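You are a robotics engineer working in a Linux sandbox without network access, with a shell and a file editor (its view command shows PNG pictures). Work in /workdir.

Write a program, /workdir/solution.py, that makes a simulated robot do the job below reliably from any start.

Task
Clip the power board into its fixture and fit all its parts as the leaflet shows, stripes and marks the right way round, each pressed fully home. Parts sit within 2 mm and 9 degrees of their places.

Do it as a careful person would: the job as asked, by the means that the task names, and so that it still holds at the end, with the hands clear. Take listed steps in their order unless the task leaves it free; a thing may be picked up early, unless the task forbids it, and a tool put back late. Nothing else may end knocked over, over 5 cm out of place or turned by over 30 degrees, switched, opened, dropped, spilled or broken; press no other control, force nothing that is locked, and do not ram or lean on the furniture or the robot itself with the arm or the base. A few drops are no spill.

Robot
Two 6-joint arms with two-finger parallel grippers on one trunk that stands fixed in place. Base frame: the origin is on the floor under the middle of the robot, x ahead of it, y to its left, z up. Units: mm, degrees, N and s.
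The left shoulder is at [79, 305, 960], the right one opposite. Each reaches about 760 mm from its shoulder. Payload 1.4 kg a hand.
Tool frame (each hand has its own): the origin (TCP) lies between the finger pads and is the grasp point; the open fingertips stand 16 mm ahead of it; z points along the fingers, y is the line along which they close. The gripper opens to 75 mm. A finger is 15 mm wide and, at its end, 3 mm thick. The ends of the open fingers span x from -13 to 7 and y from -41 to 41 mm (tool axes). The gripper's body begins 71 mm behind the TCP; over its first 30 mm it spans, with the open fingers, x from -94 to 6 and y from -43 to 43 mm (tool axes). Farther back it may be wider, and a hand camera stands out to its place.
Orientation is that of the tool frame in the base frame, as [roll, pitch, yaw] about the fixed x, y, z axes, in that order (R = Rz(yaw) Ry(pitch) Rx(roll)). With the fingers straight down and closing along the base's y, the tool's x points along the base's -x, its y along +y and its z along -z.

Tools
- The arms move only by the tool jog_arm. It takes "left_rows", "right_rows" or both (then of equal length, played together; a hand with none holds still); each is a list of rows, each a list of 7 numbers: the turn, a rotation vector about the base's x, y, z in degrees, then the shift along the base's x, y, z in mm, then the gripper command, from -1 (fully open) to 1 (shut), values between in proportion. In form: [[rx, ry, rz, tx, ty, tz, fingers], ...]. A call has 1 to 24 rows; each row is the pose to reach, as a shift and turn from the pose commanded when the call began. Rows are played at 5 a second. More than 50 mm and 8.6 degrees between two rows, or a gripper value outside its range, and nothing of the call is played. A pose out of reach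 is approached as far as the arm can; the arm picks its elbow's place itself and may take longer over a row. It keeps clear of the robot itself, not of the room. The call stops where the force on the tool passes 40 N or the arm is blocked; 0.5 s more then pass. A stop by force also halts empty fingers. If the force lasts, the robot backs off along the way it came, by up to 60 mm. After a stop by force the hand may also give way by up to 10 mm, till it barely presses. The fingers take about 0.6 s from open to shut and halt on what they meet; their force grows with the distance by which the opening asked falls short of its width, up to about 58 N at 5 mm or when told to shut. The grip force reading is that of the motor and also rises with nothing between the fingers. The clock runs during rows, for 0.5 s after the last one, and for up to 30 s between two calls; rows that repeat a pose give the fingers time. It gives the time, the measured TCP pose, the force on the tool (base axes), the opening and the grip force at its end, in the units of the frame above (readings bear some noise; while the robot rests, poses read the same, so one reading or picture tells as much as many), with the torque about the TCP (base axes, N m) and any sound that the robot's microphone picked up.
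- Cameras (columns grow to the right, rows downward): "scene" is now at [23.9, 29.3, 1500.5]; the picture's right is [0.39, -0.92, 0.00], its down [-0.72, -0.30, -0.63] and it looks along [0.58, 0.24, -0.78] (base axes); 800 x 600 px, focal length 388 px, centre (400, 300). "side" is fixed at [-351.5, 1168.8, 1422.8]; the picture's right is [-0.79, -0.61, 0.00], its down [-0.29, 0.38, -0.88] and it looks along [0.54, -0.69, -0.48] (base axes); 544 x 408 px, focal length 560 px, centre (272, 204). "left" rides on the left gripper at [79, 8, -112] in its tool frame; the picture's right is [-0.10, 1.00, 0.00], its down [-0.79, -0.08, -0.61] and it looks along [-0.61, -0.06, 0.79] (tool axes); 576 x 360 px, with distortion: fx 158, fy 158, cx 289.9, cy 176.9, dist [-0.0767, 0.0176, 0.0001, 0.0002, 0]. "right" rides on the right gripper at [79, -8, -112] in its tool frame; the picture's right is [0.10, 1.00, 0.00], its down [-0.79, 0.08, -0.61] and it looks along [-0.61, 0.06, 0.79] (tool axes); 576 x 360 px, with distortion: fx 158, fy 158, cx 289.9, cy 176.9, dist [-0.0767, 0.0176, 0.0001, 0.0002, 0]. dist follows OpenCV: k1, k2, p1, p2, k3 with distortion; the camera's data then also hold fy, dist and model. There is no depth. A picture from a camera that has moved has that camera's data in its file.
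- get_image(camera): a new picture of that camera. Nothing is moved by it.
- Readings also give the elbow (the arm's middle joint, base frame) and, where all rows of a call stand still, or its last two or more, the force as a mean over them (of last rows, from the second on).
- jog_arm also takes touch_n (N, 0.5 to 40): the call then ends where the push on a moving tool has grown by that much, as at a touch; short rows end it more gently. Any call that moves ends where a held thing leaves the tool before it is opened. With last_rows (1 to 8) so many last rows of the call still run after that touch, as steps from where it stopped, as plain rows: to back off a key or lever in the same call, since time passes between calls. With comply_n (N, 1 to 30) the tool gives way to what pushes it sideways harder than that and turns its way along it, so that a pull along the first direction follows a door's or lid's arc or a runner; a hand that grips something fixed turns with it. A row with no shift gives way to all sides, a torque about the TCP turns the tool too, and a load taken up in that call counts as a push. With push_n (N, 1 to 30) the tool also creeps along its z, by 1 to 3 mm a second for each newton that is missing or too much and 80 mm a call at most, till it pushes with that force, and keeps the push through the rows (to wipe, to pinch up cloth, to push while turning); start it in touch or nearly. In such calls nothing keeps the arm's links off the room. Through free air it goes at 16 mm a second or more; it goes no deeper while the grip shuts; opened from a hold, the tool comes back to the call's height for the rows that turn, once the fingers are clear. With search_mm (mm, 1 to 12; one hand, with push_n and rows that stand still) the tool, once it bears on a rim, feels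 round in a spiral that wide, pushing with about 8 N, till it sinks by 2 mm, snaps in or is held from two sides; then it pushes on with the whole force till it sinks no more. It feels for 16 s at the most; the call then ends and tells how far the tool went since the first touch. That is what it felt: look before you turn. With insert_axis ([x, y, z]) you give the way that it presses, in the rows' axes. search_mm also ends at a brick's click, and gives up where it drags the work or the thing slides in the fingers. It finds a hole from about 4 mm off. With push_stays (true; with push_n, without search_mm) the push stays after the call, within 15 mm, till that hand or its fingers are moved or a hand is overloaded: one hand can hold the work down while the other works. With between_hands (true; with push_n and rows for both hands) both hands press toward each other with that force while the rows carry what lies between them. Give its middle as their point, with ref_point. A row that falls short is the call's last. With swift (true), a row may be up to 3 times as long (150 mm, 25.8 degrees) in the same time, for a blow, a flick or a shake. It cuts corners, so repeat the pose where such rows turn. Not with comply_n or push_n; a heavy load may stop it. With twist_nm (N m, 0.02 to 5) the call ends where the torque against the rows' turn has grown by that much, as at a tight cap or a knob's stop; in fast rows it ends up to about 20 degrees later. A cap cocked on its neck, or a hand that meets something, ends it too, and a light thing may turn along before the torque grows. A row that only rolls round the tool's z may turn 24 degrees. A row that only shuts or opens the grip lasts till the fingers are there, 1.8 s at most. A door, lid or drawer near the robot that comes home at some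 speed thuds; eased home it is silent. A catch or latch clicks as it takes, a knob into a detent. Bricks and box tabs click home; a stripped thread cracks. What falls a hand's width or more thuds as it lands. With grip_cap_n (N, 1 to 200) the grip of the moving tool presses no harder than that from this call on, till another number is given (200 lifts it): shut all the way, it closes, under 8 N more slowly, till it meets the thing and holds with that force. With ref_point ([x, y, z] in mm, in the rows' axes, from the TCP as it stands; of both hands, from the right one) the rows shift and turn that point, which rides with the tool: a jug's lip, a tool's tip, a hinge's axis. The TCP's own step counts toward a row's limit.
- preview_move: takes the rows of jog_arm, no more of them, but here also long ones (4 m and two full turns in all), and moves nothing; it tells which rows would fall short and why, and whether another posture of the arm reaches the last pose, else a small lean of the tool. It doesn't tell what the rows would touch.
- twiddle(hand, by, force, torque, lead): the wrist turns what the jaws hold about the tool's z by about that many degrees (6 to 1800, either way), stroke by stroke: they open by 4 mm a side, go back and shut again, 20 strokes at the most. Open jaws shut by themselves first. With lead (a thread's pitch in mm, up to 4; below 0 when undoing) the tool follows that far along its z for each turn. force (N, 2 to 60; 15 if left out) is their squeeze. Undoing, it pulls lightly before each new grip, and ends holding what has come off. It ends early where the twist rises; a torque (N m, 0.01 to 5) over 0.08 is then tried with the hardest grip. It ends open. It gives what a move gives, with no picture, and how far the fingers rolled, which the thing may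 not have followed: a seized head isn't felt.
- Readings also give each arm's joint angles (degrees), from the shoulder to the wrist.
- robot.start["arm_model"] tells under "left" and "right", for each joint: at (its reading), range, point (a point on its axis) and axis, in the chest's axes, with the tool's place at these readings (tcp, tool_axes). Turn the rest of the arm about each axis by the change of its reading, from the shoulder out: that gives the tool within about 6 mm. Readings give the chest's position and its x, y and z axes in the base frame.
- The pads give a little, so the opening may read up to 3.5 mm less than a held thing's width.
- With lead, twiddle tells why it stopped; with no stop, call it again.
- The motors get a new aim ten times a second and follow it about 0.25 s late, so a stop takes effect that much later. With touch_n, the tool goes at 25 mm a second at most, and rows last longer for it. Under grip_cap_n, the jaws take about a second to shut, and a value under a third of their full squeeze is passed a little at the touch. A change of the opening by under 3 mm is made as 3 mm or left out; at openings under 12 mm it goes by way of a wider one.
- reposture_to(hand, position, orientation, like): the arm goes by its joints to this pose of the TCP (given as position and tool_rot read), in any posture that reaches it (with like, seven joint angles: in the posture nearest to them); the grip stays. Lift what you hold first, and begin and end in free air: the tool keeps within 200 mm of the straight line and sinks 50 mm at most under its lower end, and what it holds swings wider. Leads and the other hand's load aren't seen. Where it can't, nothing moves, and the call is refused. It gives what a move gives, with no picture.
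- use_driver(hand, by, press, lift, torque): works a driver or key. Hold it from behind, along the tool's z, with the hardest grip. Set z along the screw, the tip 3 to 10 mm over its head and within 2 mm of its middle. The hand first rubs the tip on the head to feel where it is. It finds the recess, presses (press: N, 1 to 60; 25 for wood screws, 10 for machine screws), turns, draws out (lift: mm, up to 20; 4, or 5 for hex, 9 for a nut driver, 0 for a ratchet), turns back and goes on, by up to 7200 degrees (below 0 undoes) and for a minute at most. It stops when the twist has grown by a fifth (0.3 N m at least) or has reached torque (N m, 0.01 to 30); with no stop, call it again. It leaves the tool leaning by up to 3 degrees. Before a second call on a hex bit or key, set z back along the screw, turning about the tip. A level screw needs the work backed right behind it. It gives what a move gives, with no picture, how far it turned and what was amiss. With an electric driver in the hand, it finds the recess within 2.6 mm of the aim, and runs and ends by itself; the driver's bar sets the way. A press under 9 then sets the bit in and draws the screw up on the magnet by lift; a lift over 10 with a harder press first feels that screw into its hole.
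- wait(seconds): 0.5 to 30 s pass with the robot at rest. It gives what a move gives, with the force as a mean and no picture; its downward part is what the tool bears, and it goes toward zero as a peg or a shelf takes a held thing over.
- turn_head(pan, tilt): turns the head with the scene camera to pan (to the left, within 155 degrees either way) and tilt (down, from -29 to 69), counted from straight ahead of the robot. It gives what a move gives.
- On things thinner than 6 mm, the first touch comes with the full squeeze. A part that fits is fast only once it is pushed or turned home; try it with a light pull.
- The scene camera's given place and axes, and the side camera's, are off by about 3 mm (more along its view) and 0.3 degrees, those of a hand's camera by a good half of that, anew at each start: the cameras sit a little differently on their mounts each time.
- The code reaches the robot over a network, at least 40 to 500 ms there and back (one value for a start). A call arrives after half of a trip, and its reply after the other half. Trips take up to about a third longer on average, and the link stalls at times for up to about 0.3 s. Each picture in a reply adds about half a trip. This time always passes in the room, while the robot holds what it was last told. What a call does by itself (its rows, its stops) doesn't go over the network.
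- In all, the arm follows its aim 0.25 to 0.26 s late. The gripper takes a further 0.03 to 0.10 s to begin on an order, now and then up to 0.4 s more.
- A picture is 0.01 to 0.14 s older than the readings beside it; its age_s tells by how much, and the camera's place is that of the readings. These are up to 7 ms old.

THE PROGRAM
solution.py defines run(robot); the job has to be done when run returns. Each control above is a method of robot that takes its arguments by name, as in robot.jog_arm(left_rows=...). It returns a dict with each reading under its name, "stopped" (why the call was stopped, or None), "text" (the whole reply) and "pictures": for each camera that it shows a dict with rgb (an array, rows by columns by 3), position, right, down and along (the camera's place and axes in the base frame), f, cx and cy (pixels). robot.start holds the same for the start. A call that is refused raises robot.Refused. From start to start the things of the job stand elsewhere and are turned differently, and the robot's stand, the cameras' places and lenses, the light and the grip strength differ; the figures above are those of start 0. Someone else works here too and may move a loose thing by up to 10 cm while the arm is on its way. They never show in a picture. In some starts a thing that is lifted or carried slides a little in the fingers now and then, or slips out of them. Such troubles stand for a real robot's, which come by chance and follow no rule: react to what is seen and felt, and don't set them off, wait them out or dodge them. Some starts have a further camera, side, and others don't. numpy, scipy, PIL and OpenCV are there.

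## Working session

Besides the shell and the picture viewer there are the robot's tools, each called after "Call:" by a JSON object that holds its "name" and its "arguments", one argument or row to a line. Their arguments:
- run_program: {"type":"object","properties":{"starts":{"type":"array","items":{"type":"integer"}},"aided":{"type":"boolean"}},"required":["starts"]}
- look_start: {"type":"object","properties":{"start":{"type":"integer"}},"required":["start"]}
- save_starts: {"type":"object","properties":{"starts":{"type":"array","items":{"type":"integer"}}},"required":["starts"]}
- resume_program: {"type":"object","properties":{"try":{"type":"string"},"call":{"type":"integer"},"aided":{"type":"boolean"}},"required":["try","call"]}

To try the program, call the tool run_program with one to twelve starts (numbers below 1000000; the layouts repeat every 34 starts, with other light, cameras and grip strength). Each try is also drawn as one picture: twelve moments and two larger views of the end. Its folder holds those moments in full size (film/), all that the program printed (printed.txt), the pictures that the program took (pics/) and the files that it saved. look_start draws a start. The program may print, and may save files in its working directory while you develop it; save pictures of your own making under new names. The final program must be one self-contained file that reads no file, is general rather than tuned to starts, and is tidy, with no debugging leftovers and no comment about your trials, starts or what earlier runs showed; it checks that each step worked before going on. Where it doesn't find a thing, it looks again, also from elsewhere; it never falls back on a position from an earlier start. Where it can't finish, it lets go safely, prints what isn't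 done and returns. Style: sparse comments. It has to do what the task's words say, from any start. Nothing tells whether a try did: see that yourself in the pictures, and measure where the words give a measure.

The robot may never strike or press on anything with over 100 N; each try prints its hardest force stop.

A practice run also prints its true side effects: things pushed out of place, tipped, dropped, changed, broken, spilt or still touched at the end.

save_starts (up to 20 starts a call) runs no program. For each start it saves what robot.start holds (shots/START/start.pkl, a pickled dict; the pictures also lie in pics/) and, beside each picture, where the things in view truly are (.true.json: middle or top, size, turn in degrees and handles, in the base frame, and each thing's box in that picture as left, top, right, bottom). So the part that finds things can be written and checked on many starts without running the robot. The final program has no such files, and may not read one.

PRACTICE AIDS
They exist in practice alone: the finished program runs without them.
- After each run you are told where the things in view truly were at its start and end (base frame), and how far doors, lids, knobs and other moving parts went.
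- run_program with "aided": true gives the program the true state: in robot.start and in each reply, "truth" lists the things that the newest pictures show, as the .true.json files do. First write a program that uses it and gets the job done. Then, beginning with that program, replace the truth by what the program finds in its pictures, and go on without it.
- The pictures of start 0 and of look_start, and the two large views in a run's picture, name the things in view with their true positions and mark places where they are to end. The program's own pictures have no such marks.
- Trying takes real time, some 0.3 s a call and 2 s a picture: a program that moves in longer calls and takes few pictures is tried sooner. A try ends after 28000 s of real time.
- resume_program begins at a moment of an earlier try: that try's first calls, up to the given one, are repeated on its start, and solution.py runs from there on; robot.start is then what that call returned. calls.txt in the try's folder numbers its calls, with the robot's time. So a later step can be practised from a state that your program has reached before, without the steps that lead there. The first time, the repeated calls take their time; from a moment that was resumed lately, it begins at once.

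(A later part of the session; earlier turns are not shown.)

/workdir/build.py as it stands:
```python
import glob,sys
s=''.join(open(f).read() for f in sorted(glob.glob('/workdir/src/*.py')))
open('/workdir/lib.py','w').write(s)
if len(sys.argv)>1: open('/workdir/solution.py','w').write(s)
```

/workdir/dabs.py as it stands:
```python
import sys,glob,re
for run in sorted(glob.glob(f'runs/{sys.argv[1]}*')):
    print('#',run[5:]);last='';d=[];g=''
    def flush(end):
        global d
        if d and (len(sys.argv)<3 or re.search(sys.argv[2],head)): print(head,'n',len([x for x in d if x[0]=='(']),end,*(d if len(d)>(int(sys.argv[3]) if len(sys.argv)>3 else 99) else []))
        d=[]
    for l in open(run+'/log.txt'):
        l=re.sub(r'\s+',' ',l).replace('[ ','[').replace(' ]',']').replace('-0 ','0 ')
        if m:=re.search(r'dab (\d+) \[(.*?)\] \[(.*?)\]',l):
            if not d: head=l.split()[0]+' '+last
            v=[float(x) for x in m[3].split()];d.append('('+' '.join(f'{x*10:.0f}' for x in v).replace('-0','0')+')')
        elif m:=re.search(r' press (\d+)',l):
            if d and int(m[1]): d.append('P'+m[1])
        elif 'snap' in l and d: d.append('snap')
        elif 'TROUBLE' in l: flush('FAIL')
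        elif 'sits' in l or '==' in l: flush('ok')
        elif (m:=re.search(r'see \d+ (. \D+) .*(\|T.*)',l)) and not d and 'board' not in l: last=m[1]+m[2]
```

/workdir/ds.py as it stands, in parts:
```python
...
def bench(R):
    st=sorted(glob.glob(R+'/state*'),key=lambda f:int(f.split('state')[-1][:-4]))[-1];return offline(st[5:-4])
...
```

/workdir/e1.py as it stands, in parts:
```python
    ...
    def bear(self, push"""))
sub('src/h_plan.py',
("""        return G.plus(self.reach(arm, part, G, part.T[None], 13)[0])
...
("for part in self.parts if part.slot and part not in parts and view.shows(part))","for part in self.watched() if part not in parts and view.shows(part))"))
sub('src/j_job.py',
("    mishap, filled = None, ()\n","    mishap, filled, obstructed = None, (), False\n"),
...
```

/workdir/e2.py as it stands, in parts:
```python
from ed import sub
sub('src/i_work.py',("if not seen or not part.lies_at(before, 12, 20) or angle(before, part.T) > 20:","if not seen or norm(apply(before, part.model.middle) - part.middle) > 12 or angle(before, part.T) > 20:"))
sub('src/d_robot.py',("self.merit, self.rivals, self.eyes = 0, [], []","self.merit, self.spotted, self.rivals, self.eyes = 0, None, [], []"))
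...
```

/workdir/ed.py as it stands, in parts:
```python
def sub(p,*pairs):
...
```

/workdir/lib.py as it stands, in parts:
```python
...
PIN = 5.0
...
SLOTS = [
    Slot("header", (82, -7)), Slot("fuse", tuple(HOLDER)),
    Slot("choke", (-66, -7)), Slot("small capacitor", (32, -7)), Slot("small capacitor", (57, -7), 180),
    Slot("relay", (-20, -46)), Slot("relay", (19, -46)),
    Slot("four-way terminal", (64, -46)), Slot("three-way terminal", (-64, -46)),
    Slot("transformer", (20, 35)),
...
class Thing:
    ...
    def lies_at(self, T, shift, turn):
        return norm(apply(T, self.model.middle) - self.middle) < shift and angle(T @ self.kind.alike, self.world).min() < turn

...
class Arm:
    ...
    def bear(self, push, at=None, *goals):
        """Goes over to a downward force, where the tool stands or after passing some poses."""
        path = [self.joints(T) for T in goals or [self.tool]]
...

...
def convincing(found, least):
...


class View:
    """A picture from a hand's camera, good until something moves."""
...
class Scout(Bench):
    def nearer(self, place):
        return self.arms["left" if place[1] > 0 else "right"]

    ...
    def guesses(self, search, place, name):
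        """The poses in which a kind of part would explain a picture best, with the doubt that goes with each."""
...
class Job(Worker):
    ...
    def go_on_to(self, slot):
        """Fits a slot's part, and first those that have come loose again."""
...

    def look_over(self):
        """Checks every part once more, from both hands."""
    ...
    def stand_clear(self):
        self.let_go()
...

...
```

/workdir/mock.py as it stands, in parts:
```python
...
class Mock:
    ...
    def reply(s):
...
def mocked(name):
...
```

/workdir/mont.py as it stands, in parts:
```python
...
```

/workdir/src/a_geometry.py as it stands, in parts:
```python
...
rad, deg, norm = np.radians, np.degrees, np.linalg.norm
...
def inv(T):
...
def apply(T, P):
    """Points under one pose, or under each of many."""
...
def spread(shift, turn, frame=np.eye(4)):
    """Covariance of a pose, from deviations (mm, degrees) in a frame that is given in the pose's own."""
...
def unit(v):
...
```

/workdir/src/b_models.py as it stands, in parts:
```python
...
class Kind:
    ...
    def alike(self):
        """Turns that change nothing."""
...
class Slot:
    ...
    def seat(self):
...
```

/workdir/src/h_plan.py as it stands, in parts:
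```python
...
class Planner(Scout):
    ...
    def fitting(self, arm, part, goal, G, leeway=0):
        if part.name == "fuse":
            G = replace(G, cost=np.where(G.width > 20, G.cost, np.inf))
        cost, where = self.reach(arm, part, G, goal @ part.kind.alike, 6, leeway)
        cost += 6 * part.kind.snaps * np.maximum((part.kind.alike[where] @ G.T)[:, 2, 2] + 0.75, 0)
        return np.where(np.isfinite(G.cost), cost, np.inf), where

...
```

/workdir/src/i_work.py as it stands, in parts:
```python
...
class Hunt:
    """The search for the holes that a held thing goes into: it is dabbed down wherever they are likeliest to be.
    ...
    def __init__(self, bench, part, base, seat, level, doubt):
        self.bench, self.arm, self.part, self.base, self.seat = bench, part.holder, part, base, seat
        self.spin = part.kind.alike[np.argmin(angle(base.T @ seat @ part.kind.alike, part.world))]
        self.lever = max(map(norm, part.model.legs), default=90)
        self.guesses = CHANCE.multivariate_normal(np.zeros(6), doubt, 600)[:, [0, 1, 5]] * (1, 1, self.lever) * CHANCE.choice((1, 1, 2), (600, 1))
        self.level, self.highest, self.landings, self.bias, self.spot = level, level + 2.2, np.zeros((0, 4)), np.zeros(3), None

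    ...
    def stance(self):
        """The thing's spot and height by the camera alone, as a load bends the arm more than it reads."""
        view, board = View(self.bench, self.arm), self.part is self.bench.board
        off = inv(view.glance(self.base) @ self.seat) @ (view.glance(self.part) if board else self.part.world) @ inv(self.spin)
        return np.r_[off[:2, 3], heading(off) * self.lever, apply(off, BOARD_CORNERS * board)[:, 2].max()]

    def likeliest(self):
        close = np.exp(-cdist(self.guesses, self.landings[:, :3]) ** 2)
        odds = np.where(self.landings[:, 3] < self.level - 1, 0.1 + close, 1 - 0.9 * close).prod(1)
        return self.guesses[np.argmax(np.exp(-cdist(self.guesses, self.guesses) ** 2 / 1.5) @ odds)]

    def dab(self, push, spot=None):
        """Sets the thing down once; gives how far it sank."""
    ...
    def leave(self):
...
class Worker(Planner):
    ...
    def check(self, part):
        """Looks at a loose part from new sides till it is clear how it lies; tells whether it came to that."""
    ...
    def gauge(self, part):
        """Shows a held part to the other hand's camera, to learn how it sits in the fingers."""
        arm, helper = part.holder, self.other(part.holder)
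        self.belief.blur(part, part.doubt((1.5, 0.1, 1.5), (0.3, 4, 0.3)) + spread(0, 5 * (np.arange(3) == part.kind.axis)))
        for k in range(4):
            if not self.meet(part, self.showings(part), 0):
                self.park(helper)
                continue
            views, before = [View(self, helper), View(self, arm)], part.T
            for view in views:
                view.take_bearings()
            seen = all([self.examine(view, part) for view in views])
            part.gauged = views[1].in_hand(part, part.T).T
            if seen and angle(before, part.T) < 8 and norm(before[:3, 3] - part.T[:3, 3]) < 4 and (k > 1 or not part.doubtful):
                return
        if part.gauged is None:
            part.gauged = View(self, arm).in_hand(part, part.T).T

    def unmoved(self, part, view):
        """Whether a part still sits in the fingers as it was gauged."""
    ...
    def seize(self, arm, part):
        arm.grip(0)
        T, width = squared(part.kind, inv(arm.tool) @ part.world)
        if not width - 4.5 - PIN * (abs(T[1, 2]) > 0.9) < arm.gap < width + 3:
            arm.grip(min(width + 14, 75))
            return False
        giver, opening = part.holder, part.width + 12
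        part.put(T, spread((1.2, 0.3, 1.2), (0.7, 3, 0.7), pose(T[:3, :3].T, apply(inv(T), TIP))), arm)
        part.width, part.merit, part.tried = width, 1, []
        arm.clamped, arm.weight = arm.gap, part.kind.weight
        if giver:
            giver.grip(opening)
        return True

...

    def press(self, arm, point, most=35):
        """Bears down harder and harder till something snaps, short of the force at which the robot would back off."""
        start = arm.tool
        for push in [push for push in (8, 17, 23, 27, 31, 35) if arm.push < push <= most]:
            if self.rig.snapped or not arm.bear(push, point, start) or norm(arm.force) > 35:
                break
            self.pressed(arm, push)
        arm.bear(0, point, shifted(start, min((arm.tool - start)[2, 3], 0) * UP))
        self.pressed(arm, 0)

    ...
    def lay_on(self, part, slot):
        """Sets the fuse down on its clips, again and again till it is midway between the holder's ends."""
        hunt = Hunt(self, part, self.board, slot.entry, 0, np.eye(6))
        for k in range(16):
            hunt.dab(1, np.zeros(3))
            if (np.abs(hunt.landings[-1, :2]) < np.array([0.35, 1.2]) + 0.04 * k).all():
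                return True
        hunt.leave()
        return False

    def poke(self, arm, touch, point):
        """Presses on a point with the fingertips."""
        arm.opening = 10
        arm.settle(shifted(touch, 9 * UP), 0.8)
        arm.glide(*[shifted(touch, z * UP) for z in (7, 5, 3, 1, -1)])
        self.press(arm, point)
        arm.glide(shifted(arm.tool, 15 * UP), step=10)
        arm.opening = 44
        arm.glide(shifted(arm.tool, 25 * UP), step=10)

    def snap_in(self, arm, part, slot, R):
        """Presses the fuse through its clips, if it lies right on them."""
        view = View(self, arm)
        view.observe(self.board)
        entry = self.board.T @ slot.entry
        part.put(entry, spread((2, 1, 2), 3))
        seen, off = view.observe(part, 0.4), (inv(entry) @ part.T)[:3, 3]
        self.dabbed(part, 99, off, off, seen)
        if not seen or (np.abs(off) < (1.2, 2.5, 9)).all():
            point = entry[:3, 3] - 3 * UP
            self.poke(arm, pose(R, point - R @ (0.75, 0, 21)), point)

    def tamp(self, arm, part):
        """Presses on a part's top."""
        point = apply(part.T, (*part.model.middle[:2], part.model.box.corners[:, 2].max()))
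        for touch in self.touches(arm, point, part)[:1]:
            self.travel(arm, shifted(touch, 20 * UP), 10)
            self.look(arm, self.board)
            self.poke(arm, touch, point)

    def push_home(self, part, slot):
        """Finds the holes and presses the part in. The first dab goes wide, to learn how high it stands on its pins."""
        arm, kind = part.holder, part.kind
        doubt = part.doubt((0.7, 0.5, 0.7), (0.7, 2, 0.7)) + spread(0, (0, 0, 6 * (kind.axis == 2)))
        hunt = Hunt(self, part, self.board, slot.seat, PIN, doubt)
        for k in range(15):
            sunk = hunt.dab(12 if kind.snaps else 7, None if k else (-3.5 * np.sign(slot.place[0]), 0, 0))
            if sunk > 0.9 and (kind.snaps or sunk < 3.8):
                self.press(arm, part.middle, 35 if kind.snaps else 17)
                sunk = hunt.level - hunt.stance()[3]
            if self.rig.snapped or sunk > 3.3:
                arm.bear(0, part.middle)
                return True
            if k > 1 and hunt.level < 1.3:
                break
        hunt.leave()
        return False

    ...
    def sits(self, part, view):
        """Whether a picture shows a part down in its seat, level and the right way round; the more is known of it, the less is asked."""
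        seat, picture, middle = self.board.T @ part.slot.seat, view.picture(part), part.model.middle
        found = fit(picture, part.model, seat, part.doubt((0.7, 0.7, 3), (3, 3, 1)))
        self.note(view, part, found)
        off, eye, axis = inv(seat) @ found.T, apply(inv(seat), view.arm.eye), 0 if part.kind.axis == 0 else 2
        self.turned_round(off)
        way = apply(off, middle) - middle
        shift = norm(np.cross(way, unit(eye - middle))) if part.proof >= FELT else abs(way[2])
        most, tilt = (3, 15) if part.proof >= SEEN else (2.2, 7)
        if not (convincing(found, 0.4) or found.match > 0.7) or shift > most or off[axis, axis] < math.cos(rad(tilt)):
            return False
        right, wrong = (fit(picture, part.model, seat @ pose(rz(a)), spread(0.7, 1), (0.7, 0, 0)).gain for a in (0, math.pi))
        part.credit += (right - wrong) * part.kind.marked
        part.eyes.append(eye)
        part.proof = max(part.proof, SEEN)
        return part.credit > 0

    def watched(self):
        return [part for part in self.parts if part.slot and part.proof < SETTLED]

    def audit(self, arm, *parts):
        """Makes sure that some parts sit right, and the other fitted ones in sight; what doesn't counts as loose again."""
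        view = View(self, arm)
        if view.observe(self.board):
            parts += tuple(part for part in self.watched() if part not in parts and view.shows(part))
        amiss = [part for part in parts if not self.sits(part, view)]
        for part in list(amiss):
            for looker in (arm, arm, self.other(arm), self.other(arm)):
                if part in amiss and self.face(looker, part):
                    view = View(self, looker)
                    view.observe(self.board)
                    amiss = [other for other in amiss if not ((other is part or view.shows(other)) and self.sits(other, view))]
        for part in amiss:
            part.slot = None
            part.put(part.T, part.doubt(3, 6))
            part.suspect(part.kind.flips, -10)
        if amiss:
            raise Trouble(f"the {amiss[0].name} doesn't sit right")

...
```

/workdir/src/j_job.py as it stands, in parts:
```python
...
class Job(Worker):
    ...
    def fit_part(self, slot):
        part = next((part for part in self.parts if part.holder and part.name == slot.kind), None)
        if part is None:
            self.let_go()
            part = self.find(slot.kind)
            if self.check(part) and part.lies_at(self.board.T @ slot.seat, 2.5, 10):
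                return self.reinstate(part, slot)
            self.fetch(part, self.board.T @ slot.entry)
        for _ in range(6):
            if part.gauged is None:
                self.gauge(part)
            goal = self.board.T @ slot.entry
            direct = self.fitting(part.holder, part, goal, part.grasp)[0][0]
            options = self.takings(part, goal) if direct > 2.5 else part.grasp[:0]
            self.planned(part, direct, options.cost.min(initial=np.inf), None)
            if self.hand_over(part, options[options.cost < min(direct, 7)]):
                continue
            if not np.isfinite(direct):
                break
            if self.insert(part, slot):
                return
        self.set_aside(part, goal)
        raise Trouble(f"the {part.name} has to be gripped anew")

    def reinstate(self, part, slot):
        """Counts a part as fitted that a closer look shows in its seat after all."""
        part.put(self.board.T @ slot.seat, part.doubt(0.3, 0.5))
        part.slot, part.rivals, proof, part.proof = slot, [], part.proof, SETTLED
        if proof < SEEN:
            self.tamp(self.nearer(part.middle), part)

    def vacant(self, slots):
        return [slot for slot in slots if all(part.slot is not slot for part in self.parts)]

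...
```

```bash
cd /workdir && python dabs.py 048 . 3 | cut -c1-520; sed -n '/^KINDS/,/^SLOTS/p' src/b_models.py | cut -c1-200; grep -n "^SLOTS" -A8 src/b_models.py
```

```text
# 048_start136
269 l fuse|T -1 -1 0 y-178 t-101  n 1 ok
843 l header|T -1 0 0 y0 t0  n 2 ok
907 l fuse|T 0 -1 0 y180 t-121  n 2 ok (-3 3 -2 29) (-7 0 3) P8 P17 snap P23
989 l choke|T 0 0 0 y180 t-1  n 3 ok
1108 l small cap|T -1 -1 0 y-10 t-2  n 15 FAIL (-39 8 0 48) (0 5 0 47) (5 -2 0 42) (12 -6 0 47) (-11 3 0 46) (5 6 1 46) (-14 -2 0 45) (-3 -16 0 46) (-2 -11 0 45) (1 8 0 44) (-7 4 0 44) (-5 8 -1 44) (-1 19 1 44) (-1 -28 0 43) (7 -8 1 43)
1238 l small cap|T 1 0 -1 y-11 t-1  n 15 FAIL (-33 -17 0 37) (-4 1 0 37) (-4 10 0 31) (9 1 -1 36) (-12 -5 0 35) (10 -9 -1 35) (1 10 0 30) (5 4 0 35) (6 -7 0 34) (0 -16 -2 34) (-10 20 -1 33) (7 9 -1 27) (-17 8 -1 33) (-5 -2 -2 33) (-1 25 -1 33)
1447 l small cap|T -1 -2 0 y-2 t-2  n 3 ok
1626 l small cap|T 0 -2 0 y-6 t-1  n 3 ok
1771 l relay|T -1 -2 -1 y1 t0  n 2 ok
1868 r relay|T -1 0 0 y0 t0  n 8 FAIL (-59 25 0 91) (15 -69 1 116) (-3 -9 0 49) P8 P17 (-8 33 -1 41) P8 P17 (25 -114 1 66) (5 22 1 102) (22 -98 3 73) (-14 -56 -1 75)
1956 r relay|T -1 0 0 y-1 t-1  n 15 FAIL (-43 -91 3 62) (-11 -10 3 74) (-13 -41 -2 74) (-7 8 0 77) (-43 15 1 77) (0 11 1 78) (25 -24 -2 76) (-1 10 2 70) (-25 -35 -1 77) (4 -13 -2 74) (-7 -7 -1 77) (21 0 -2 73) (-20 -17 -2 78) (31 -3 1 79) (3 25 2 78)
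2108 l relay|T -1 -2 -2 y-1 t-1  n 6 ok (-44 -4 0 31) (17 12 1 31) (-16 -11 1 30) (25 7 -1 31) (-5 4 0 31) (11 -5 0 -24)
2228 l four-way|T -1 -2 1 y0 t0  n 2 ok (-41 -5 -1 49) (9 -4 0 2) P17 snap P23
2351 l three-way|T 0 -2 1 y0 t1  n 2 ok (40 4 -1 52) (3 -3 1 7) P17 snap P23
# 048_start139
324 r small cap|T 0 -2 -1 y-1 t-2  n 1 ok
702 l header|T 0 -1 0 y-2 t-1  n 3 ok
810 l fuse|T 2 0 -3 y0 t-3  n 6 ok (7 2 1 -17) (7 3 -6 -16) (-5 21 4 -33) (11 1 1 -18) (0 -1 0 -16) (4 0 6) P8 snap P17
955 l choke|T 0 0 1 y178 t-1  n 2 ok
1121 l small cap|T 0 -1 0 y-2 t0  n 2 ok
1261 l small cap|T 1 -1 0 y-10 t0  n 15 FAIL (-56 13 0 52) (3 -4 1 47) (-35 14 -1 52) (0 -5 0 45) (19 4 0 51) (3 14 0 50) (17 -3 0 50) (-4 15 0 50) (-17 -2 1 49) (4 12 0 50) (-4 -23 1 49) (9 -4 1 49) (-18 -23 1 48) (-7 -6 1 43) (-8 11 0 49)
1674 r small cap|T 0 1 0 y5 t-2  n 3 ok
1746 l relay|T 1 1 0 y1 t-2  n 2 ok
1800 l relay|T 0 0 -1 y-1 t-2  n 4 ok (-33 -14 0 47) (3 22 0 48) (15 -3 0 47) (-4 -5 0 -7)
1934 l four-way|T 0 0 0 y0 t-1  n 7 ok (-2 -4 -1 5) (-9 16 2 52) (-26 -10 1 50) (-13 3 0 49) (-6 21 1 49) (-8 -14 2 49) (-2 -4 0 4) snap P17
2088 r three-way|T 0 0 0 y0 t-1  n 2 ok
2260 l transform|T 1 1 1 y-180 t0  n 15 FAIL (-21 -3 0 61) (4 15 0 61) (-8 -12 0 61) (-5 2 1 61) (5 -4 1 59) (0 3 0 63) (0 -7 0 67) (1 -22 0 60) (-19 -2 1 60) (-10 20 1 60) (-8 6 0 58) (24 -1 -1 59) (27 -7 -2 60) (2 3 -1 58) (12 -10 0 59)
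2486 l transform|T 1 1 0 y0 t-1  n 4 ok (-46 -9 -1 59) (27 2 -1 59) (6 16 0 59) (-4 2 0 0)
# 048_start145
112  n 1 ok
462 l header|T 0 1 -1 y-2 t-4  n 7 ok (-32 9 0 51) (2 2 0 49) (-10 3 0 48) (-2 -7 0 49) (6 -3 0 48) (3 -2 0 48) (-19 -9 -1 -2)
573 r fuse|T 2 -1 -1 y-180 t1  n 2 ok (-1 11 -1 -15) (1 -1 -2) P8 P17 P23 P27 P31 P35
697 l fuse|T -2 -1 -5 y180 t-51  n 5 ok (-10 -12 2 -30) (25 7 -4 -3) (-6 2 -1 -8) (-3 4 -2 -6) (-11 1 5) P8 P17 P23 P27 P31 P35
835 l choke|T -1 1 1 y0 t-1  n 6 ok (40 15 1 67) (6 -15 -1 67) (-1 4 -1 66) (9 -4 -1 67) (-3 -6 -1 66) (-17 -7 1 11)
941 l small cap|T 0 0 -1 y2 t-2  n 14 ok (-23 -23 0 56) (6 -4 0 55) (2 19 -1 55) (-25 7 -1 55) (2 1 -1 54) (2 -4 1 55) (-12 21 0 54) (-2 13 -1 53) (-5 11 -1 52) (-7 -7 0 50) (8 18 -2 51) (7 11 -1 51) (17 1 -1 51) (-11 -2 2 -2)
1101 l small cap|T 1 -1 -1 y-3 t-1  n 5 ok (-37 -3 0 54) (0 19 1 55) (0 -31 1 54) (-7 7 1 52) (2 -1 0 -2)
1166 l relay|T 2 -1 -1 y0 t1  n 12 ok (27 -2 0 45) (17 16 -2 51) (14 6 2 50) (10 -2 1 51) (19 1 1 52) (-25 22 0 49) (-3 -13 1 47) (-2 -8 0 47) (-7 2 1 50) (-13 4 -1 46) (29 7 0 53) (12 13 0 -3)
1270 l relay|T 0 -2 -1 y0 t-1  n 3 ok
1375 l four-way|T 0 -1 -1 y-1 t-1  n 2 ok (-37 1 0 54) (-2 -4 -1 7) snap P17
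1460 r three-way|T 1 -1 -1 y0 t2  n 3 ok (29 4 2 50) (-5 27 0 48) (2 -4 0 7) snap P17
1531 r transform|T 1 -3 -2 y0 t-1  n 3 ok
1673 r regulator|T 0 -2 -3 y-2 t0  n 2 FAIL (-43 -13 0 15) (-22 16 0 6) P17 P23 P27 P31
1706 r regulator|T 0 -3 -3 y-2 t0  n 2 FAIL (-45 -10 0 14) (-24 25 0 -16) P17 P23 P27 P31
1908 r regulator|T 1 -2 -3 y-1 t0  n 4 ok (-47 -13 0 38) (-19 9 0 33) (-41 -10 2 35) (1 12 0 -5) P17 P23 snap P27
2070 r large cap|T 0 -1 0 y0 t0  n 2 ok (24 -4 0 50) (6 -6 -1 31) P17 P23 snap P27
2258 l large cap|T 1 1 -2 y-20 t-1  n 7 ok (12 -12 0 39) (7 16 -1 46) (17 23 -1 45) (-5 12 -1 45) (24 -9 -1 45) (-3 -10 2 15) P17 P23 P27 P31 P35 (10 -15 1 11) P17 P23 P27 P31 P35 P8 P17 P23 P27 P31 P35
# 048_start146
210 l small cap|T -2 0 -1 y-5 t2  n 3 ok
557 l header|T -1 0 0 y0 t0  n 2 ok
643 l fuse|T -1 1 1 y0 t56  n 5 ok (14 -5 -11 11) (3 25 10 40) (-11 2 19 12) (-4 -10 4 6) (-5 0 1) P8 snap P17
715 l choke|T -1 0 1 y-179 t0  n 2 ok
809 l small cap|T 0 0 0 y1 t-2  n 2 ok
944 r small cap|T 0 1 0 y-5 t0  n 15 FAIL (-19 -2 1 42) (12 -4 1 41) (2 -12 0 42) (3 10 0 42) (-6 11 -1 41) (1 1 0 43) (-12 17 0 42) (-5 1 0 40) (14 0 0 41) (-7 -14 0 40) (-9 2 0 41) (11 7 0 41) (29 -5 2 25) P8 P17 (17 6 -4 38) (18 -10 -4 37)
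1052 r small cap|T 0 1 -1 y0 t0  n 15 FAIL (-16 -3 0 41) (10 12 0 47) (1 -9 0 40) (-2 8 0 40) (7 -17 0 42) (6 -5 0 40) (-11 -1 0 38) (6 -1 0 37) (-10 0 0 35) (10 2 2 41) (-21 7 1 37) (-5 -6 0 35) (16 8 -2 41) (0 19 0 33) (-6 5 0 32) P8 P17
1256 l small cap|T 0 -1 0 y-3 t-2  n 2 ok
1314 r relay|T 1 1 0 y-1 t0  n 10 ok (38 -7 0 48) (-8 9 -1 48) (-6 2 0 48) (-2 8 0 47) (7 3 0 47) (1 -12 0 47) (14 6 -1 47) (-13 4 0 46) (5 -7 0 46) (-19 -2 0 -7)
1412 r relay|T 0 1 -1 y0 t-1  n 2 ok
1570 r four-way|T 0 0 0 y-1 t0  n 3 ok (-47 -10 2 60) (14 13 0 63) (14 -7 1 20) P17 snap P23
1679 r three-way|T -1 2 0 y0 t-1  n 2 ok (43 0 0 48) (-10 0 -1 4) snap P17
1739 r transform|T 1 -2 0 y0 t0  n 3 ok
1933 r regulator|T 1 1 -1 y1 t-1  n 15 FAIL (-41 24 0 49) (4 2 -1 47) (0 -5 -1 50) (-6 9 0 49) (-13 0 1 50) (17 21 -1 52) (-9 -20 0 49) (24 10 0 47) (6 -9 1 46) (20 4 0 46) (0 -15 2 45) (-8 -20 1 48) (-26 -3 1 47) (-11 0 0 45) (28 -8 -1 47)
2118 r regulator|T 1 1 -1 y-1 t0  n 7 ok (-40 -9 -1 51) (-2 -16 2 59) (6 21 0 51) (-7 2 -1 58) (-2 -9 0 57) (6 5 -1 52) (2 11 0 11) snap P17
KINDS = {
    "header": Kind(header(), (14, 25.6), (Pinch(1, 6, 12, (0, 15)),), (0.94, 0, -0.342), makeshift=(Pinch(0, (-6, 8), 4, (7, 14)),)),
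    "fuse": Kind(fuse(), (0, 0), (Pinch(1, 12, 5.1, 1.5), Pinch(0, 19, 4.4, 4.4)), axis=0, marked=False, vague=1.2, snaps=True),
    "choke": Kind(choke(), (27.8, 19.6), (Pinch(1, 10, 7.5, (6, 26)), Pinch(0, 12.5, 7, (12, 18))), marked=False),
    "small capacitor": Kind(capacitor("purple", 8, 24.8, 7.5), (18, 18), (Pinch(1, 1.5, 8, (0, 25)),), (-1, 0, 0), 2),
    "relay": Kind(relay(), (31, 14.8), (Pinch(1, 14.5, 6.5, (0, 20.5)), Pinch(0, 14.5, 6.5, (0, 20.5)))),
    "four-way terminal": Kind(terminal("orange", 4), (41.8, 15.6), (Pinch(1, 20, 7, (0, 15)), Pinch(0, 20, 7, (0, 19))), (0, -1, 0), snaps=True),
    "three-way terminal": Kind(terminal("green", 3), (32, 15.6), (Pinch(1, 15, 7, (0, 15)), Pinch(0, 15, 7, (0, 19))), (0, -1, 0), snaps=True),
    "transformer": Kind(transformer(), (43.6, 36.8), (Pinch(1, 9.5, 16.5, (6, 29)), Pinch(0, 21, 7.5, (0, 32))), weight=1.5),
    "regulator": Kind(regulator(), (35.8, 26), (Pinch(0, 17, (-6.5, 11.5), (0, 39)), Pinch(1, 8, 11.5, (6, 26))), (0, -1, 0), snaps=True),
    "large capacitor": Kind(capacitor("brown", 12.5, 40.5, 10), (26.8, 26.8), (Pinch(1, 1.5, 12.5, (0, 40.5)),), (-1, 0, 0), 2, snaps=True),
}
SLOTS = [
420:SLOTS = [
421-    Slot("header", (82, -7)), Slot("fuse", tuple(HOLDER)),
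422-    Slot("choke", (-66, -7)), Slot("small capacitor", (32, -7)), Slot("small capacitor", (57, -7), 180),
423-    Slot("relay", (-20, -46)), Slot("relay", (19, -46)),
424-    Slot("four-way terminal", (64, -46)), Slot("three-way terminal", (-64, -46)),
425-    Slot("transformer", (20, 35)),
426-    Slot("regulator", (70, 35)), Slot("large capacitor", (-32, 35)), Slot("large capacitor", (-68, 35)),
427-]
428-BOARD = Kind(board_model(), (0, 0), tuple(Pinch(axis, near(HOLDER[0], 22), near(HOLDER[1], 8), (0, 7)) for axis in (0, 1)), weight=1.65)
```

```bash
cd /workdir && cp -r src src_bak15 && cat ed.py && sed -n 1,22p src/a_geometry.py && cat > p1.py <<'EOF'
from ed import sub
sub('src/i_work.py',
("        self.lever = max(map(norm, part.model.legs), default=90)\n","        self.lever = max(max(map(norm, part.model.legs), default=90), 7.5)\n"),
('''        view, board = View(self.bench, self.arm), self.part is self.bench.board
''','''        view, board = View(self.bench, self.arm), self.part is self.bench.board
        self.view = view
'''),
('''        odds = np.where(self.landings[:, 3] < self.level - 1, 0.1 + close, 1 - 0.9 * close).prod(1)
''','''        above, z = np.exp(-cdist(self.guesses[:, :2], self.landings[:, :2]) ** 2), self.landings[:, 3]
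        dipped = (z < self.level - 1) | (z < np.minimum(ndimage.maximum_filter(z, 3), self.level) - 0.45) & (self.part.kind.axis == 2)
        odds = np.where(dipped, 0.15 + above - 0.7 * close, 1 - 0.6 * close - 0.3 * above).prod(1)
'''),
('''    def likeliest(self):
''','''    def likeliest(self):
        """The best spot to try next; where it has dipped a little, the place was right and the turn wrong."""
'''),
("spread(0, 5 * (np.arange(3) == part.kind.axis)))","spread(0, 11 * (np.arange(3) == part.kind.axis)))"),
("        part.width, part.merit, part.tried = width, 1, []\n","        part.width, part.merit, part.tried, part.proof = width, 1, [], UNPROVEN\n"),
("    def press(self, arm, point, most=35):","    def press(self, arm, point, kind):"),
('''        for push in [push for push in (8, 17, 23, 27, 31, 35) if arm.push < push <= most]:
            if self.rig.snapped or not arm.bear(push, point, start) or norm(arm.force) > 35:
''','''        for push in [push for push in (8, 17, *range(23, 48 * kind.snaps, 4)) if push > arm.push]:
            if self.rig.snapped or not arm.bear(push, point, start) or norm(arm.force) > 33:
'''),
("    def poke(self, arm, touch, point):","    def poke(self, arm, touch, point, kind):"),
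("        self.press(arm, point)\n","        self.press(arm, point, kind)\n"),
("(np.abs(off) < (1.2, 2.5, 9))","(np.abs(off) < (0.9, 2.5, 9))"),
("point - R @ (0.75, 0, 21)), point)","point - R @ (0.75, 0, 21)), point, part.kind)"),
("            self.poke(arm, touch, point)\n","            self.poke(arm, touch, point, part.kind)\n"),
(("        doubt = part.doubt((0.7, 0.5, 0.7), (0.7, 2, 0.7))","        hunt.leave()\n        return False\n\n    def insert"),
'''        sight = unit(apply(inv(self.board.T @ slot.seat), arm.eye) * (1, 1, 0))
        doubt = part.doubt((0.55, 0.45, 0.55), (0.7, 2, 0.7)) + spread(0, (0, 0, 5 * (kind.axis == 2)))
        doubt[:3, :3] += 0.4 * np.outer(sight, sight)
        hunt = Hunt(self, part, self.board, slot.seat, PIN, doubt)
        hunt.dab(12 if kind.snaps else 7, (-3.5 * np.sign(slot.place[0]), 0, 0))
        hunt.guesses += 0.6 * (hunt.level - PIN - 0.2) * sight * (hunt.level > 2.5)
        for k in range(15):
            if self.rig.snapped or k > 1 and hunt.level < 2.5 or k > 4 and hunt.level >= hunt.highest:
                break
            sunk = hunt.dab(12 if kind.snaps else 7)
            if sunk > 0.9 and hunt.level > 2.5:
                if kind.snaps or sunk < 3.8:
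                    self.press(arm, part.middle, kind)
                    sunk = hunt.level - hunt.stance()[3]
                if self.rig.snapped or not self.unmoved(part, hunt.view):
                    break
                if sunk > 3.3:
                    arm.bear(0, part.middle)
                    return True
        if self.rig.snapped:
            arm.bear(0, part.middle)
            return True
'''),
('''        if not (convincing(found, 0.4) or found.match > 0.7) or''','''        if part.proof == SETTLED:
            return convincing(found, 0.25)
        if not (convincing(found, 0.4) or found.match > 0.7) or'''),
('''    def watched(self):
        return [part for part in self.parts if part.slot and part.proof < SETTLED]
''','''    def fitted(self):
        return [part for part in self.parts if part.slot]
'''),
("for part in self.watched() if part not in parts","for part in self.fitted() if part not in parts"),
)
sub('src/j_job.py',
('''            if self.check(part) and part.lies_at(self.board.T @ slot.seat, 2.5, 10):
                return self.reinstate(part, slot)
''','''            if self.check(part) and part.lies_at(self.board.T @ slot.seat, 2.5, 10) and self.reinstate(part, slot):
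                return
'''),
(('        """Counts a part as fitted that a closer','    def vacant'),'''        """Counts a part as fitted that a closer look shows in its seat after all, unless it has yet to snap in."""
        if not part.kind.snaps or part.proof == UNPROVEN:
            self.rig.snapped = False
            self.tamp(self.nearer(part.middle), part)
            if part.kind.snaps and not self.rig.snapped:
                return False
        part.put(self.board.T @ slot.seat, part.doubt(0.3, 0.5))
        part.slot, part.rivals, part.proof = slot, [], SETTLED
        return True

'''),
("self.watched()","self.fitted()"),
)
sub('src/h_plan.py',
('''        cost += 6 * part.kind.snaps * np.maximum((part.kind.alike[where] @ G.T)[:, 2, 2] + 0.75, 0)
''','''        tools = goal @ part.kind.alike[where] @ G.T
        steep = unit(apply(tools, arm.seat[:3, 3]) - self.fixture.T[:3, 3])[:, 2]
        cost += 6 * part.kind.snaps * np.maximum(tools[:, 2, 2] + 0.75, 0) + 12 * np.maximum(0.36 - steep, 0)
'''))
EOF
python p1.py; grep -n "watched\|SETTLED" src/*.py; sed -n '/def push_home/,/def insert/p' src/i_work.py
```

```text
def sub(p,*pairs):
    p='/workdir/'+p;s=open(p).read()
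    for a,b in pairs:
        if isinstance(a,tuple):
            i=s.index(a[0]);j=s.index(a[1],i) if a[1] else len(s);s=s[:i]+b+s[j:]
        else:
            assert a in s,(p,a);s=s.replace(a,b)
    open(p,'w').write(s)
"""Clips the power board into its fixture and fits its parts as the leaflet shows."""
import itertools
import math
from contextlib import suppress
from dataclasses import dataclass, field, replace
from functools import cached_property, lru_cache, partial

import cv2
import numpy as np
from scipy.linalg import block_diag
from scipy.spatial import ConvexHull
from scipy.spatial.distance import cdist
from scipy.spatial.transform import Rotation

cv2.setNumThreads(1)

TABLE = 740.0
SIDE = {"left": 1, "right": -1}
OTHER = {"left": "right", "right": "left"}
UP = np.array([0.0, 0.0, 1.0])
rad, deg, norm = np.radians, np.degrees, np.linalg.norm

src/d_robot.py:45:UNPROVEN, FELT, SEEN, SETTLED = range(4)
src/i_work.py:394:        if part.proof == SETTLED:
src/j_job.py:214:        part.slot, part.rivals, part.proof = slot, [], SETTLED
    def push_home(self, part, slot):
        """Finds the holes and presses the part in. The first dab goes wide, to learn how high it stands on its pins."""
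        arm, kind = part.holder, part.kind
        sight = unit(apply(inv(self.board.T @ slot.seat), arm.eye) * (1, 1, 0))
        doubt = part.doubt((0.55, 0.45, 0.55), (0.7, 2, 0.7)) + spread(0, (0, 0, 5 * (kind.axis == 2)))
        doubt[:3, :3] += 0.4 * np.outer(sight, sight)
        hunt = Hunt(self, part, self.board, slot.seat, PIN, doubt)
        hunt.dab(12 if kind.snaps else 7, (-3.5 * np.sign(slot.place[0]), 0, 0))
        hunt.guesses += 0.6 * (hunt.level - PIN - 0.2) * sight * (hunt.level > 2.5)
        for k in range(15):
            if self.rig.snapped or k > 1 and hunt.level < 2.5 or k > 4 and hunt.level >= hunt.highest:
                break
            sunk = hunt.dab(12 if kind.snaps else 7)
            if sunk > 0.9 and hunt.level > 2.5:
                if kind.snaps or sunk < 3.8:
                    self.press(arm, part.middle, kind)
                    sunk = hunt.level - hunt.stance()[3]
                if self.rig.snapped or not self.unmoved(part, hunt.view):
                    break
                if sunk > 3.3:
                    arm.bear(0, part.middle)
                    return True
        if self.rig.snapped:
            arm.bear(0, part.middle)
            return True
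        hunt.leave()
        return False

    def insert(self, part, slot):
```

```bash
cd /workdir && cat > p2.py <<'EOF'
from ed import sub
sub('src/a_geometry.py',("from scipy.spatial import ConvexHull\n","from scipy.ndimage import maximum_filter\nfrom scipy.spatial import ConvexHull\n"))
sub('src/i_work.py',("ndimage.maximum_filter","maximum_filter"),
(("        arm, kind = part.holder, part.kind\n        sight = unit","    def insert"),'''        arm, kind, push, home = part.holder, part.kind, 12 if part.kind.snaps else 7, False
        toward = unit(apply(inv(self.board.T @ slot.seat), arm.eye) * (1, 1, 0))
        doubt = part.doubt((0.55, 0.45, 0.55), (0.7, 2, 0.7)) + spread(0, (0, 0, 5 * (kind.axis == 2)))
        doubt[:3, :3] += 0.4 * np.outer(toward, toward)
        hunt = Hunt(self, part, self.board, slot.seat, PIN, doubt)
        hunt.dab(push, (-3.5 * np.sign(slot.place[0]), 0, 0))
        hunt.guesses += 0.6 * (hunt.level - PIN - 0.2) * toward * (hunt.level > 2.5)
        for k in range(15):
            if self.rig.snapped or k > 1 and hunt.level < 2.5 or k > 4 and hunt.level >= hunt.highest:
                break
            sunk = hunt.dab(push)
            if sunk > 0.9 and hunt.level > 2.5:
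                if kind.snaps or sunk < 3.8:
                    self.press(arm, part.middle, kind)
                    sunk = hunt.level - hunt.stance()[3]
                if self.rig.snapped or not self.unmoved(part, hunt.view) or (home := sunk > 3.3):
                    break
        if home or self.rig.snapped:
            arm.bear(0, part.middle)
            return True
        hunt.leave()
        return False

'''))
EOF
python p2.py; python build.py; grep -h "==" runs/048_start145/log.txt | awk '{printf "%s:%s ", $3, $NF}'; echo; grep -h "==" runs/048_start139/log.txt | awk '{printf "%s:%s ", $3, $NF}'; echo; sed -n 1,200p mock.py | cut -c1-160 | tail -32; grep -n "def clearance" -A32 src/*.py | cut -d- -f2- | cut -c1-170
```

```text
0:127 1:180 2:180 3:233 4:233 5:233 6:233 7:233 8:233 9:237 10:237 11:237 12:237 13:237 14:237 15:237 16:341 17:341 18:341 19:443 20:443 
0:127 1:209 2:209 3:258 4:258 5:258 6:258 7:258 8:258 9:258 10:258 11:258 12:258 13:263 14:263 15:263 16:381 17:381 18:381 
from vz2 import *
class Mock:
    Refused=KeyError
    def __init__(s,b):
        s.start={'t':0};s.T={h:a.order for h,a in b.arms.items()};s.gap={h:a.gap for h,a in b.arms.items()};s.t=0;s.b=b;s.width=None
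        s.pics=pickle.load(open('/workdir/shots/0/start.pkl','rb'))['pictures']
    def reply(s):
        r=dict(t=s.t,text='',stopped=None)
        for h,T in s.T.items():
            r.update({h+'_position':T[:3,3],h+'_tool_rot':Rotation.from_matrix(T[:3,:3]).as_euler('xyz',degrees=True),h+'_force':[0,0,0],h+'_finger_gap':s.gap[h
        return r
    def jog_arm(s,**k):
        for h,a in s.b.arms.items():
            if h+'_rows' in k:
                json.dumps(k);r=k[h+'_rows'][-1];s.t+=len(k[h+'_rows'])/5+.8
                q=inverse(h,pose(rotation(rad(r[:3]))@a.order[:3,:3],a.order[:3,3]+r[3:6]))
                s.T[h]=forward(h,q-np.clip(a.lead,-a.friction,a.friction)-a.droop-a.strain/STIFFNESS);s.gap[h]=37.5*(1-r[6]) or s.width or 0
        return s.reply()
    def reposture_to(s,**k): return s.reply()
    def turn_head(s,**k): return s.reply()
    def preview_move(s,**k): json.dumps(k);print('preview');return s.reply()
    def get_image(s,camera): return dict(s.reply(),pictures=s.pics)
def mocked(name):
    b=offline(name);m=Mock(b);b.rig.robot=Counted(m);b.rig.reply=m.reply();b.note=lambda *a:0;b.mark=print
    for p in b.parts: p.credit=0
    os.makedirs('/tmp/mock',exist_ok=True);os.chdir('/tmp/mock')
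    def seize(arm,part): m.width=squared(part.kind,inv(arm.tool)@part.world)[1];return Job.seize(b,arm,part)
    b.seize=seize;b.examine=lambda *a:True;b.unmoved=lambda *a:True;View.observe=lambda *a:True;View.glance=lambda s,t:t.world
    for p in b.parts+[b.board]: p.rivals=[]
    return b
src/e_grasps.py:5:def clearance(poses, balls, obstacles, most=30.0):
6-    """How far balls that ride on each of some poses stay from the obstacles, up to a most."""
7-    P = apply(poses, balls[:, :3]).reshape(-1, 3).astype(np.float32)
8-    radii = np.tile(balls[:, 3], len(poses))
9-    gaps = np.full(len(P), most)
10-    for model, T in obstacles:
11-        Q = apply(inv(T), P)
12-        close = np.flatnonzero((np.abs(Q - model.box.centre) - model.box.half).max(1) - radii < gaps)
13-        if len(close):
14-            gaps[close] = np.minimum(gaps[close], model.distance(Q[close]) - radii[close])
15-    return gaps.reshape(len(poses), -1).min(1) if len(poses) else gaps
16-
17-
18-def height(poses, balls):
19-    return (poses[:, 2, :3] @ balls[:, :3].T - balls[:, 3]).min(1) + poses[:, 2, 3] - TABLE
20-
21-
22-def apart(hand, q, other):
23-    """Room between the arms' links, at joint angles of one and of the other."""
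24-    gaps = norm(limbs(hand, q)[..., None, :] - limbs(OTHER[hand], other)[..., None, :, :], axis=-1) - 85
25-    gaps[..., -2:, -2:] = np.inf
26-    return gaps.min((-1, -2))
27-
28-
29-def rim(model, T):
30-    """Small balls on the edges of a thing."""
31-    P = np.concatenate([model.hull[::len(model.hull) // 24 + 1], model.box.corners * 0.5 + model.middle * 0.5])
32-    if model.box.half.max() > 50:
33-        P = np.concatenate([P, [(x, y, -0.8) for x in np.linspace(-100, 100, 11) for y in np.linspace(-65, 65, 8)]])
34-    return np.c_[apply(T, P), np.zeros(len(P))]
35-
36-
37-@dataclass
```

```bash
cd /workdir && ls runs/048_start145/state* | tr '\n' ' ' | cut -c1-900; grep -n "def offline" -A8 vz2.py; grep "==" runs/048_start145/log.txt | sed -n '9,13p'
```

```text
runs/048_start145/state0.pkl runs/048_start145/state109.pkl runs/048_start145/state1174.pkl runs/048_start145/state1258.pkl runs/048_start145/state144.pkl runs/048_start145/state240.pkl runs/048_start145/state35.pkl runs/048_start145/state39.pkl runs/048_start145/state432.pkl runs/048_start145/state480.pkl runs/048_start145/state586.pkl runs/048_start145/state64.pkl runs/048_start145/state664.pkl runs/048_start145/state737.pkl runs/048_start145/state75.pkl runs/048_start145/state775.pkl runs/048_start145/state838.pkl runs/048_start145/state85.pkl runs/048_start145/state915.pkl runs/048_start145/state956.pkl runs/048_start145/state97.pkl 
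17:def offline(name,cls=None):
18-    b=load(Dummy(),name,cls);b.log=print;return b
19-def multi(model,T,Ps,cov=None,n=3):
20-    for it in range(n):
21-        c=spread(4,8,pose(None,model.middle)) if cov is None or it else cov
22-        for P in Ps:
23-            e=fit(P,model,T,c+spread(.5,.3),(1.5,.8,0,0) if not it else (.7,0,0))
24-            if e.match>.3: T,c=e.T,e.cov
25-    return T
324 == 8 fit the header call 144 cpu 118 MB 233
498 == 9 fit the fuse call 240 cpu 141 MB 237
793 == 10 fit the choke call 432 cpu 164 MB 237
863 == 11 fit the small capacitor call 480 cpu 169 MB 237
1011 == 12 fit the small capacitor call 586 cpu 188 MB 237
```

```bash
cd /workdir && cat > t101.py <<'EOF'
from mock import *
b=mocked('048_start145/state480')
import lib
n=[0];st=Hunt.stance
def stance(s):
    r=st(s);n[0]+=1
    r[3]=0 if len(s.landings)==5 else 4.3 if len(s.landings)==2 else 5
    return r
Hunt.stance=stance
b.sits=lambda p,v:(p.eyes.append(1),True)[1]
b.filled=tuple(SLOTS[:3])
b.go_on_to(SLOTS[3]);b.go_on_to(SLOTS[7])
p=[p for p in b.parts if p.slot is SLOTS[3]][0];p.slot=None;print(b.reinstate(p,SLOTS[3]))
b.fill=lambda s:0
b.look_over();b.stand_clear();print('ok',b.rig.reply['t'])
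EOF
timeout 500 python t101.py 2>&1 | cut -c1-130 | tail -52
```

```text
plan four-way terminal 2.2147363829519575 right (np.int64(40), array([  0. ,  12.6,   3.8,  53.5,  53.5, -78. ]))
preview
  gauged [  0.   12.5   3.7  53.5  53.5 -78. ] moved [0. 0. 0. 0. 0. 0.]
plan four-way terminal inf 1.736035320845073 None
preview
preview
preview
preview
  gauged [ -2.6   0.   23.4  -0.  175.2  -0. ] moved [0. 0. 0. 0. 0. 0.]
plan four-way terminal 0.16906501284039296 inf None
preview
  dab 1 [-3.5  0.   0. ] [-3.6  0.   0.   5. ] 5.0
  dab 2 [ 0.1 -0.   0. ] [-0.   0.1  0.   5. ] 5.0
  dab 3 [ 0.5 -0.2  0.1] [ 0.4 -0.1  0.1  4.3] 5.0
  dab 4 [-0.6 -0.  -0. ] [-0.7  0.1 -0.   5. ] 5.0
  dab 5 [ 1.3 -0.2  0.1] [ 1.2 -0.2  0.1  5. ] 5.0
  dab 6 [-0.8  0.   0. ] [-1.   0.1  0.   0. ] 5.0
  press 17 [0 0 0] [ 62.9 -45.9   3. ]
  press 23 [0 0 0] [ 62.9 -45.8   3. ]
  press 27 [0 0 0] [ 62.9 -45.8   3. ]
  press 31 [0 0 0] [ 63.  -45.9   3. ]
  press 35 [0 0 0] [ 63.  -45.9   3. ]
  press 39 [0 0 0] [ 63.  -45.9   3. ]
  press 43 [0 0 0] [ 63.  -45.9   3. ]
  press 47 [0 0 0] [ 63.  -45.9   3. ]
  press 0 [0 0 0] [ 63.2 -46.2   2.8]
  dab 7 [-0.8  0.   0. ] [-0.9  0.1  0.   5. ] 5.0
  dab 8 [-0.8  0.   0. ] [-0.9  0.1  0.   5. ] 5.0
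  dab 9 [ 1.4  0.  -0. ] [ 1.3  0.1 -0.   5. ] 5.0
  dab 10 [-1.1 -0.1  0.1] [-1.2 -0.1  0.1  5. ] 5.0
  dab 11 [-0.1  0.7  0.1] [-0.3  0.8  0.1  5. ] 5.0
  dab 12 [ 2.3 -0.3  0. ] [ 2.2 -0.3  0.   5. ] 5.0
  dab 13 [-0.4 -1.2 -0.1] [-0.5 -1.1 -0.1  5. ] 5.0
  dab 14 [-1.6 -0.   0.1] [-1.6  0.   0.1  5. ] 5.0
  dab 15 [ 1.2 -0.6 -0. ] [ 1.  -0.4 -0.   5. ] 5.0
  dab 16 [ 3.1 -0.4  0. ] [ 3.  -0.4  0.   5. ] 5.0
Traceback (most recent call last):
  File "/workdir/t101.py", line 12, in <module>
    b.go_on_to(SLOTS[3]);b.go_on_to(SLOTS[7])
                         ~~~~~~~~~~^^^^^^^^^^
  File "/workdir/lib.py", line 3025, in go_on_to
    self.fill((*self.filled, slot))
    ~~~~~~~~~^^^^^^^^^^^^^^^^^^^^^^
  File "/workdir/lib.py", line 3021, in fill
    self.fit_part(vacant[0])
    ~~~~~~~~~~~~~^^^^^^^^^^^
  File "/workdir/lib.py", line 2999, in fit_part
    if self.insert(part, slot):
       ~~~~~~~~~~~^^^^^^^^^^^^
  File "/workdir/lib.py", line 2742, in insert
    raise Trouble(f"the {part.name} doesn't go in")
lib.Trouble: the four-way terminal doesn't go in
```

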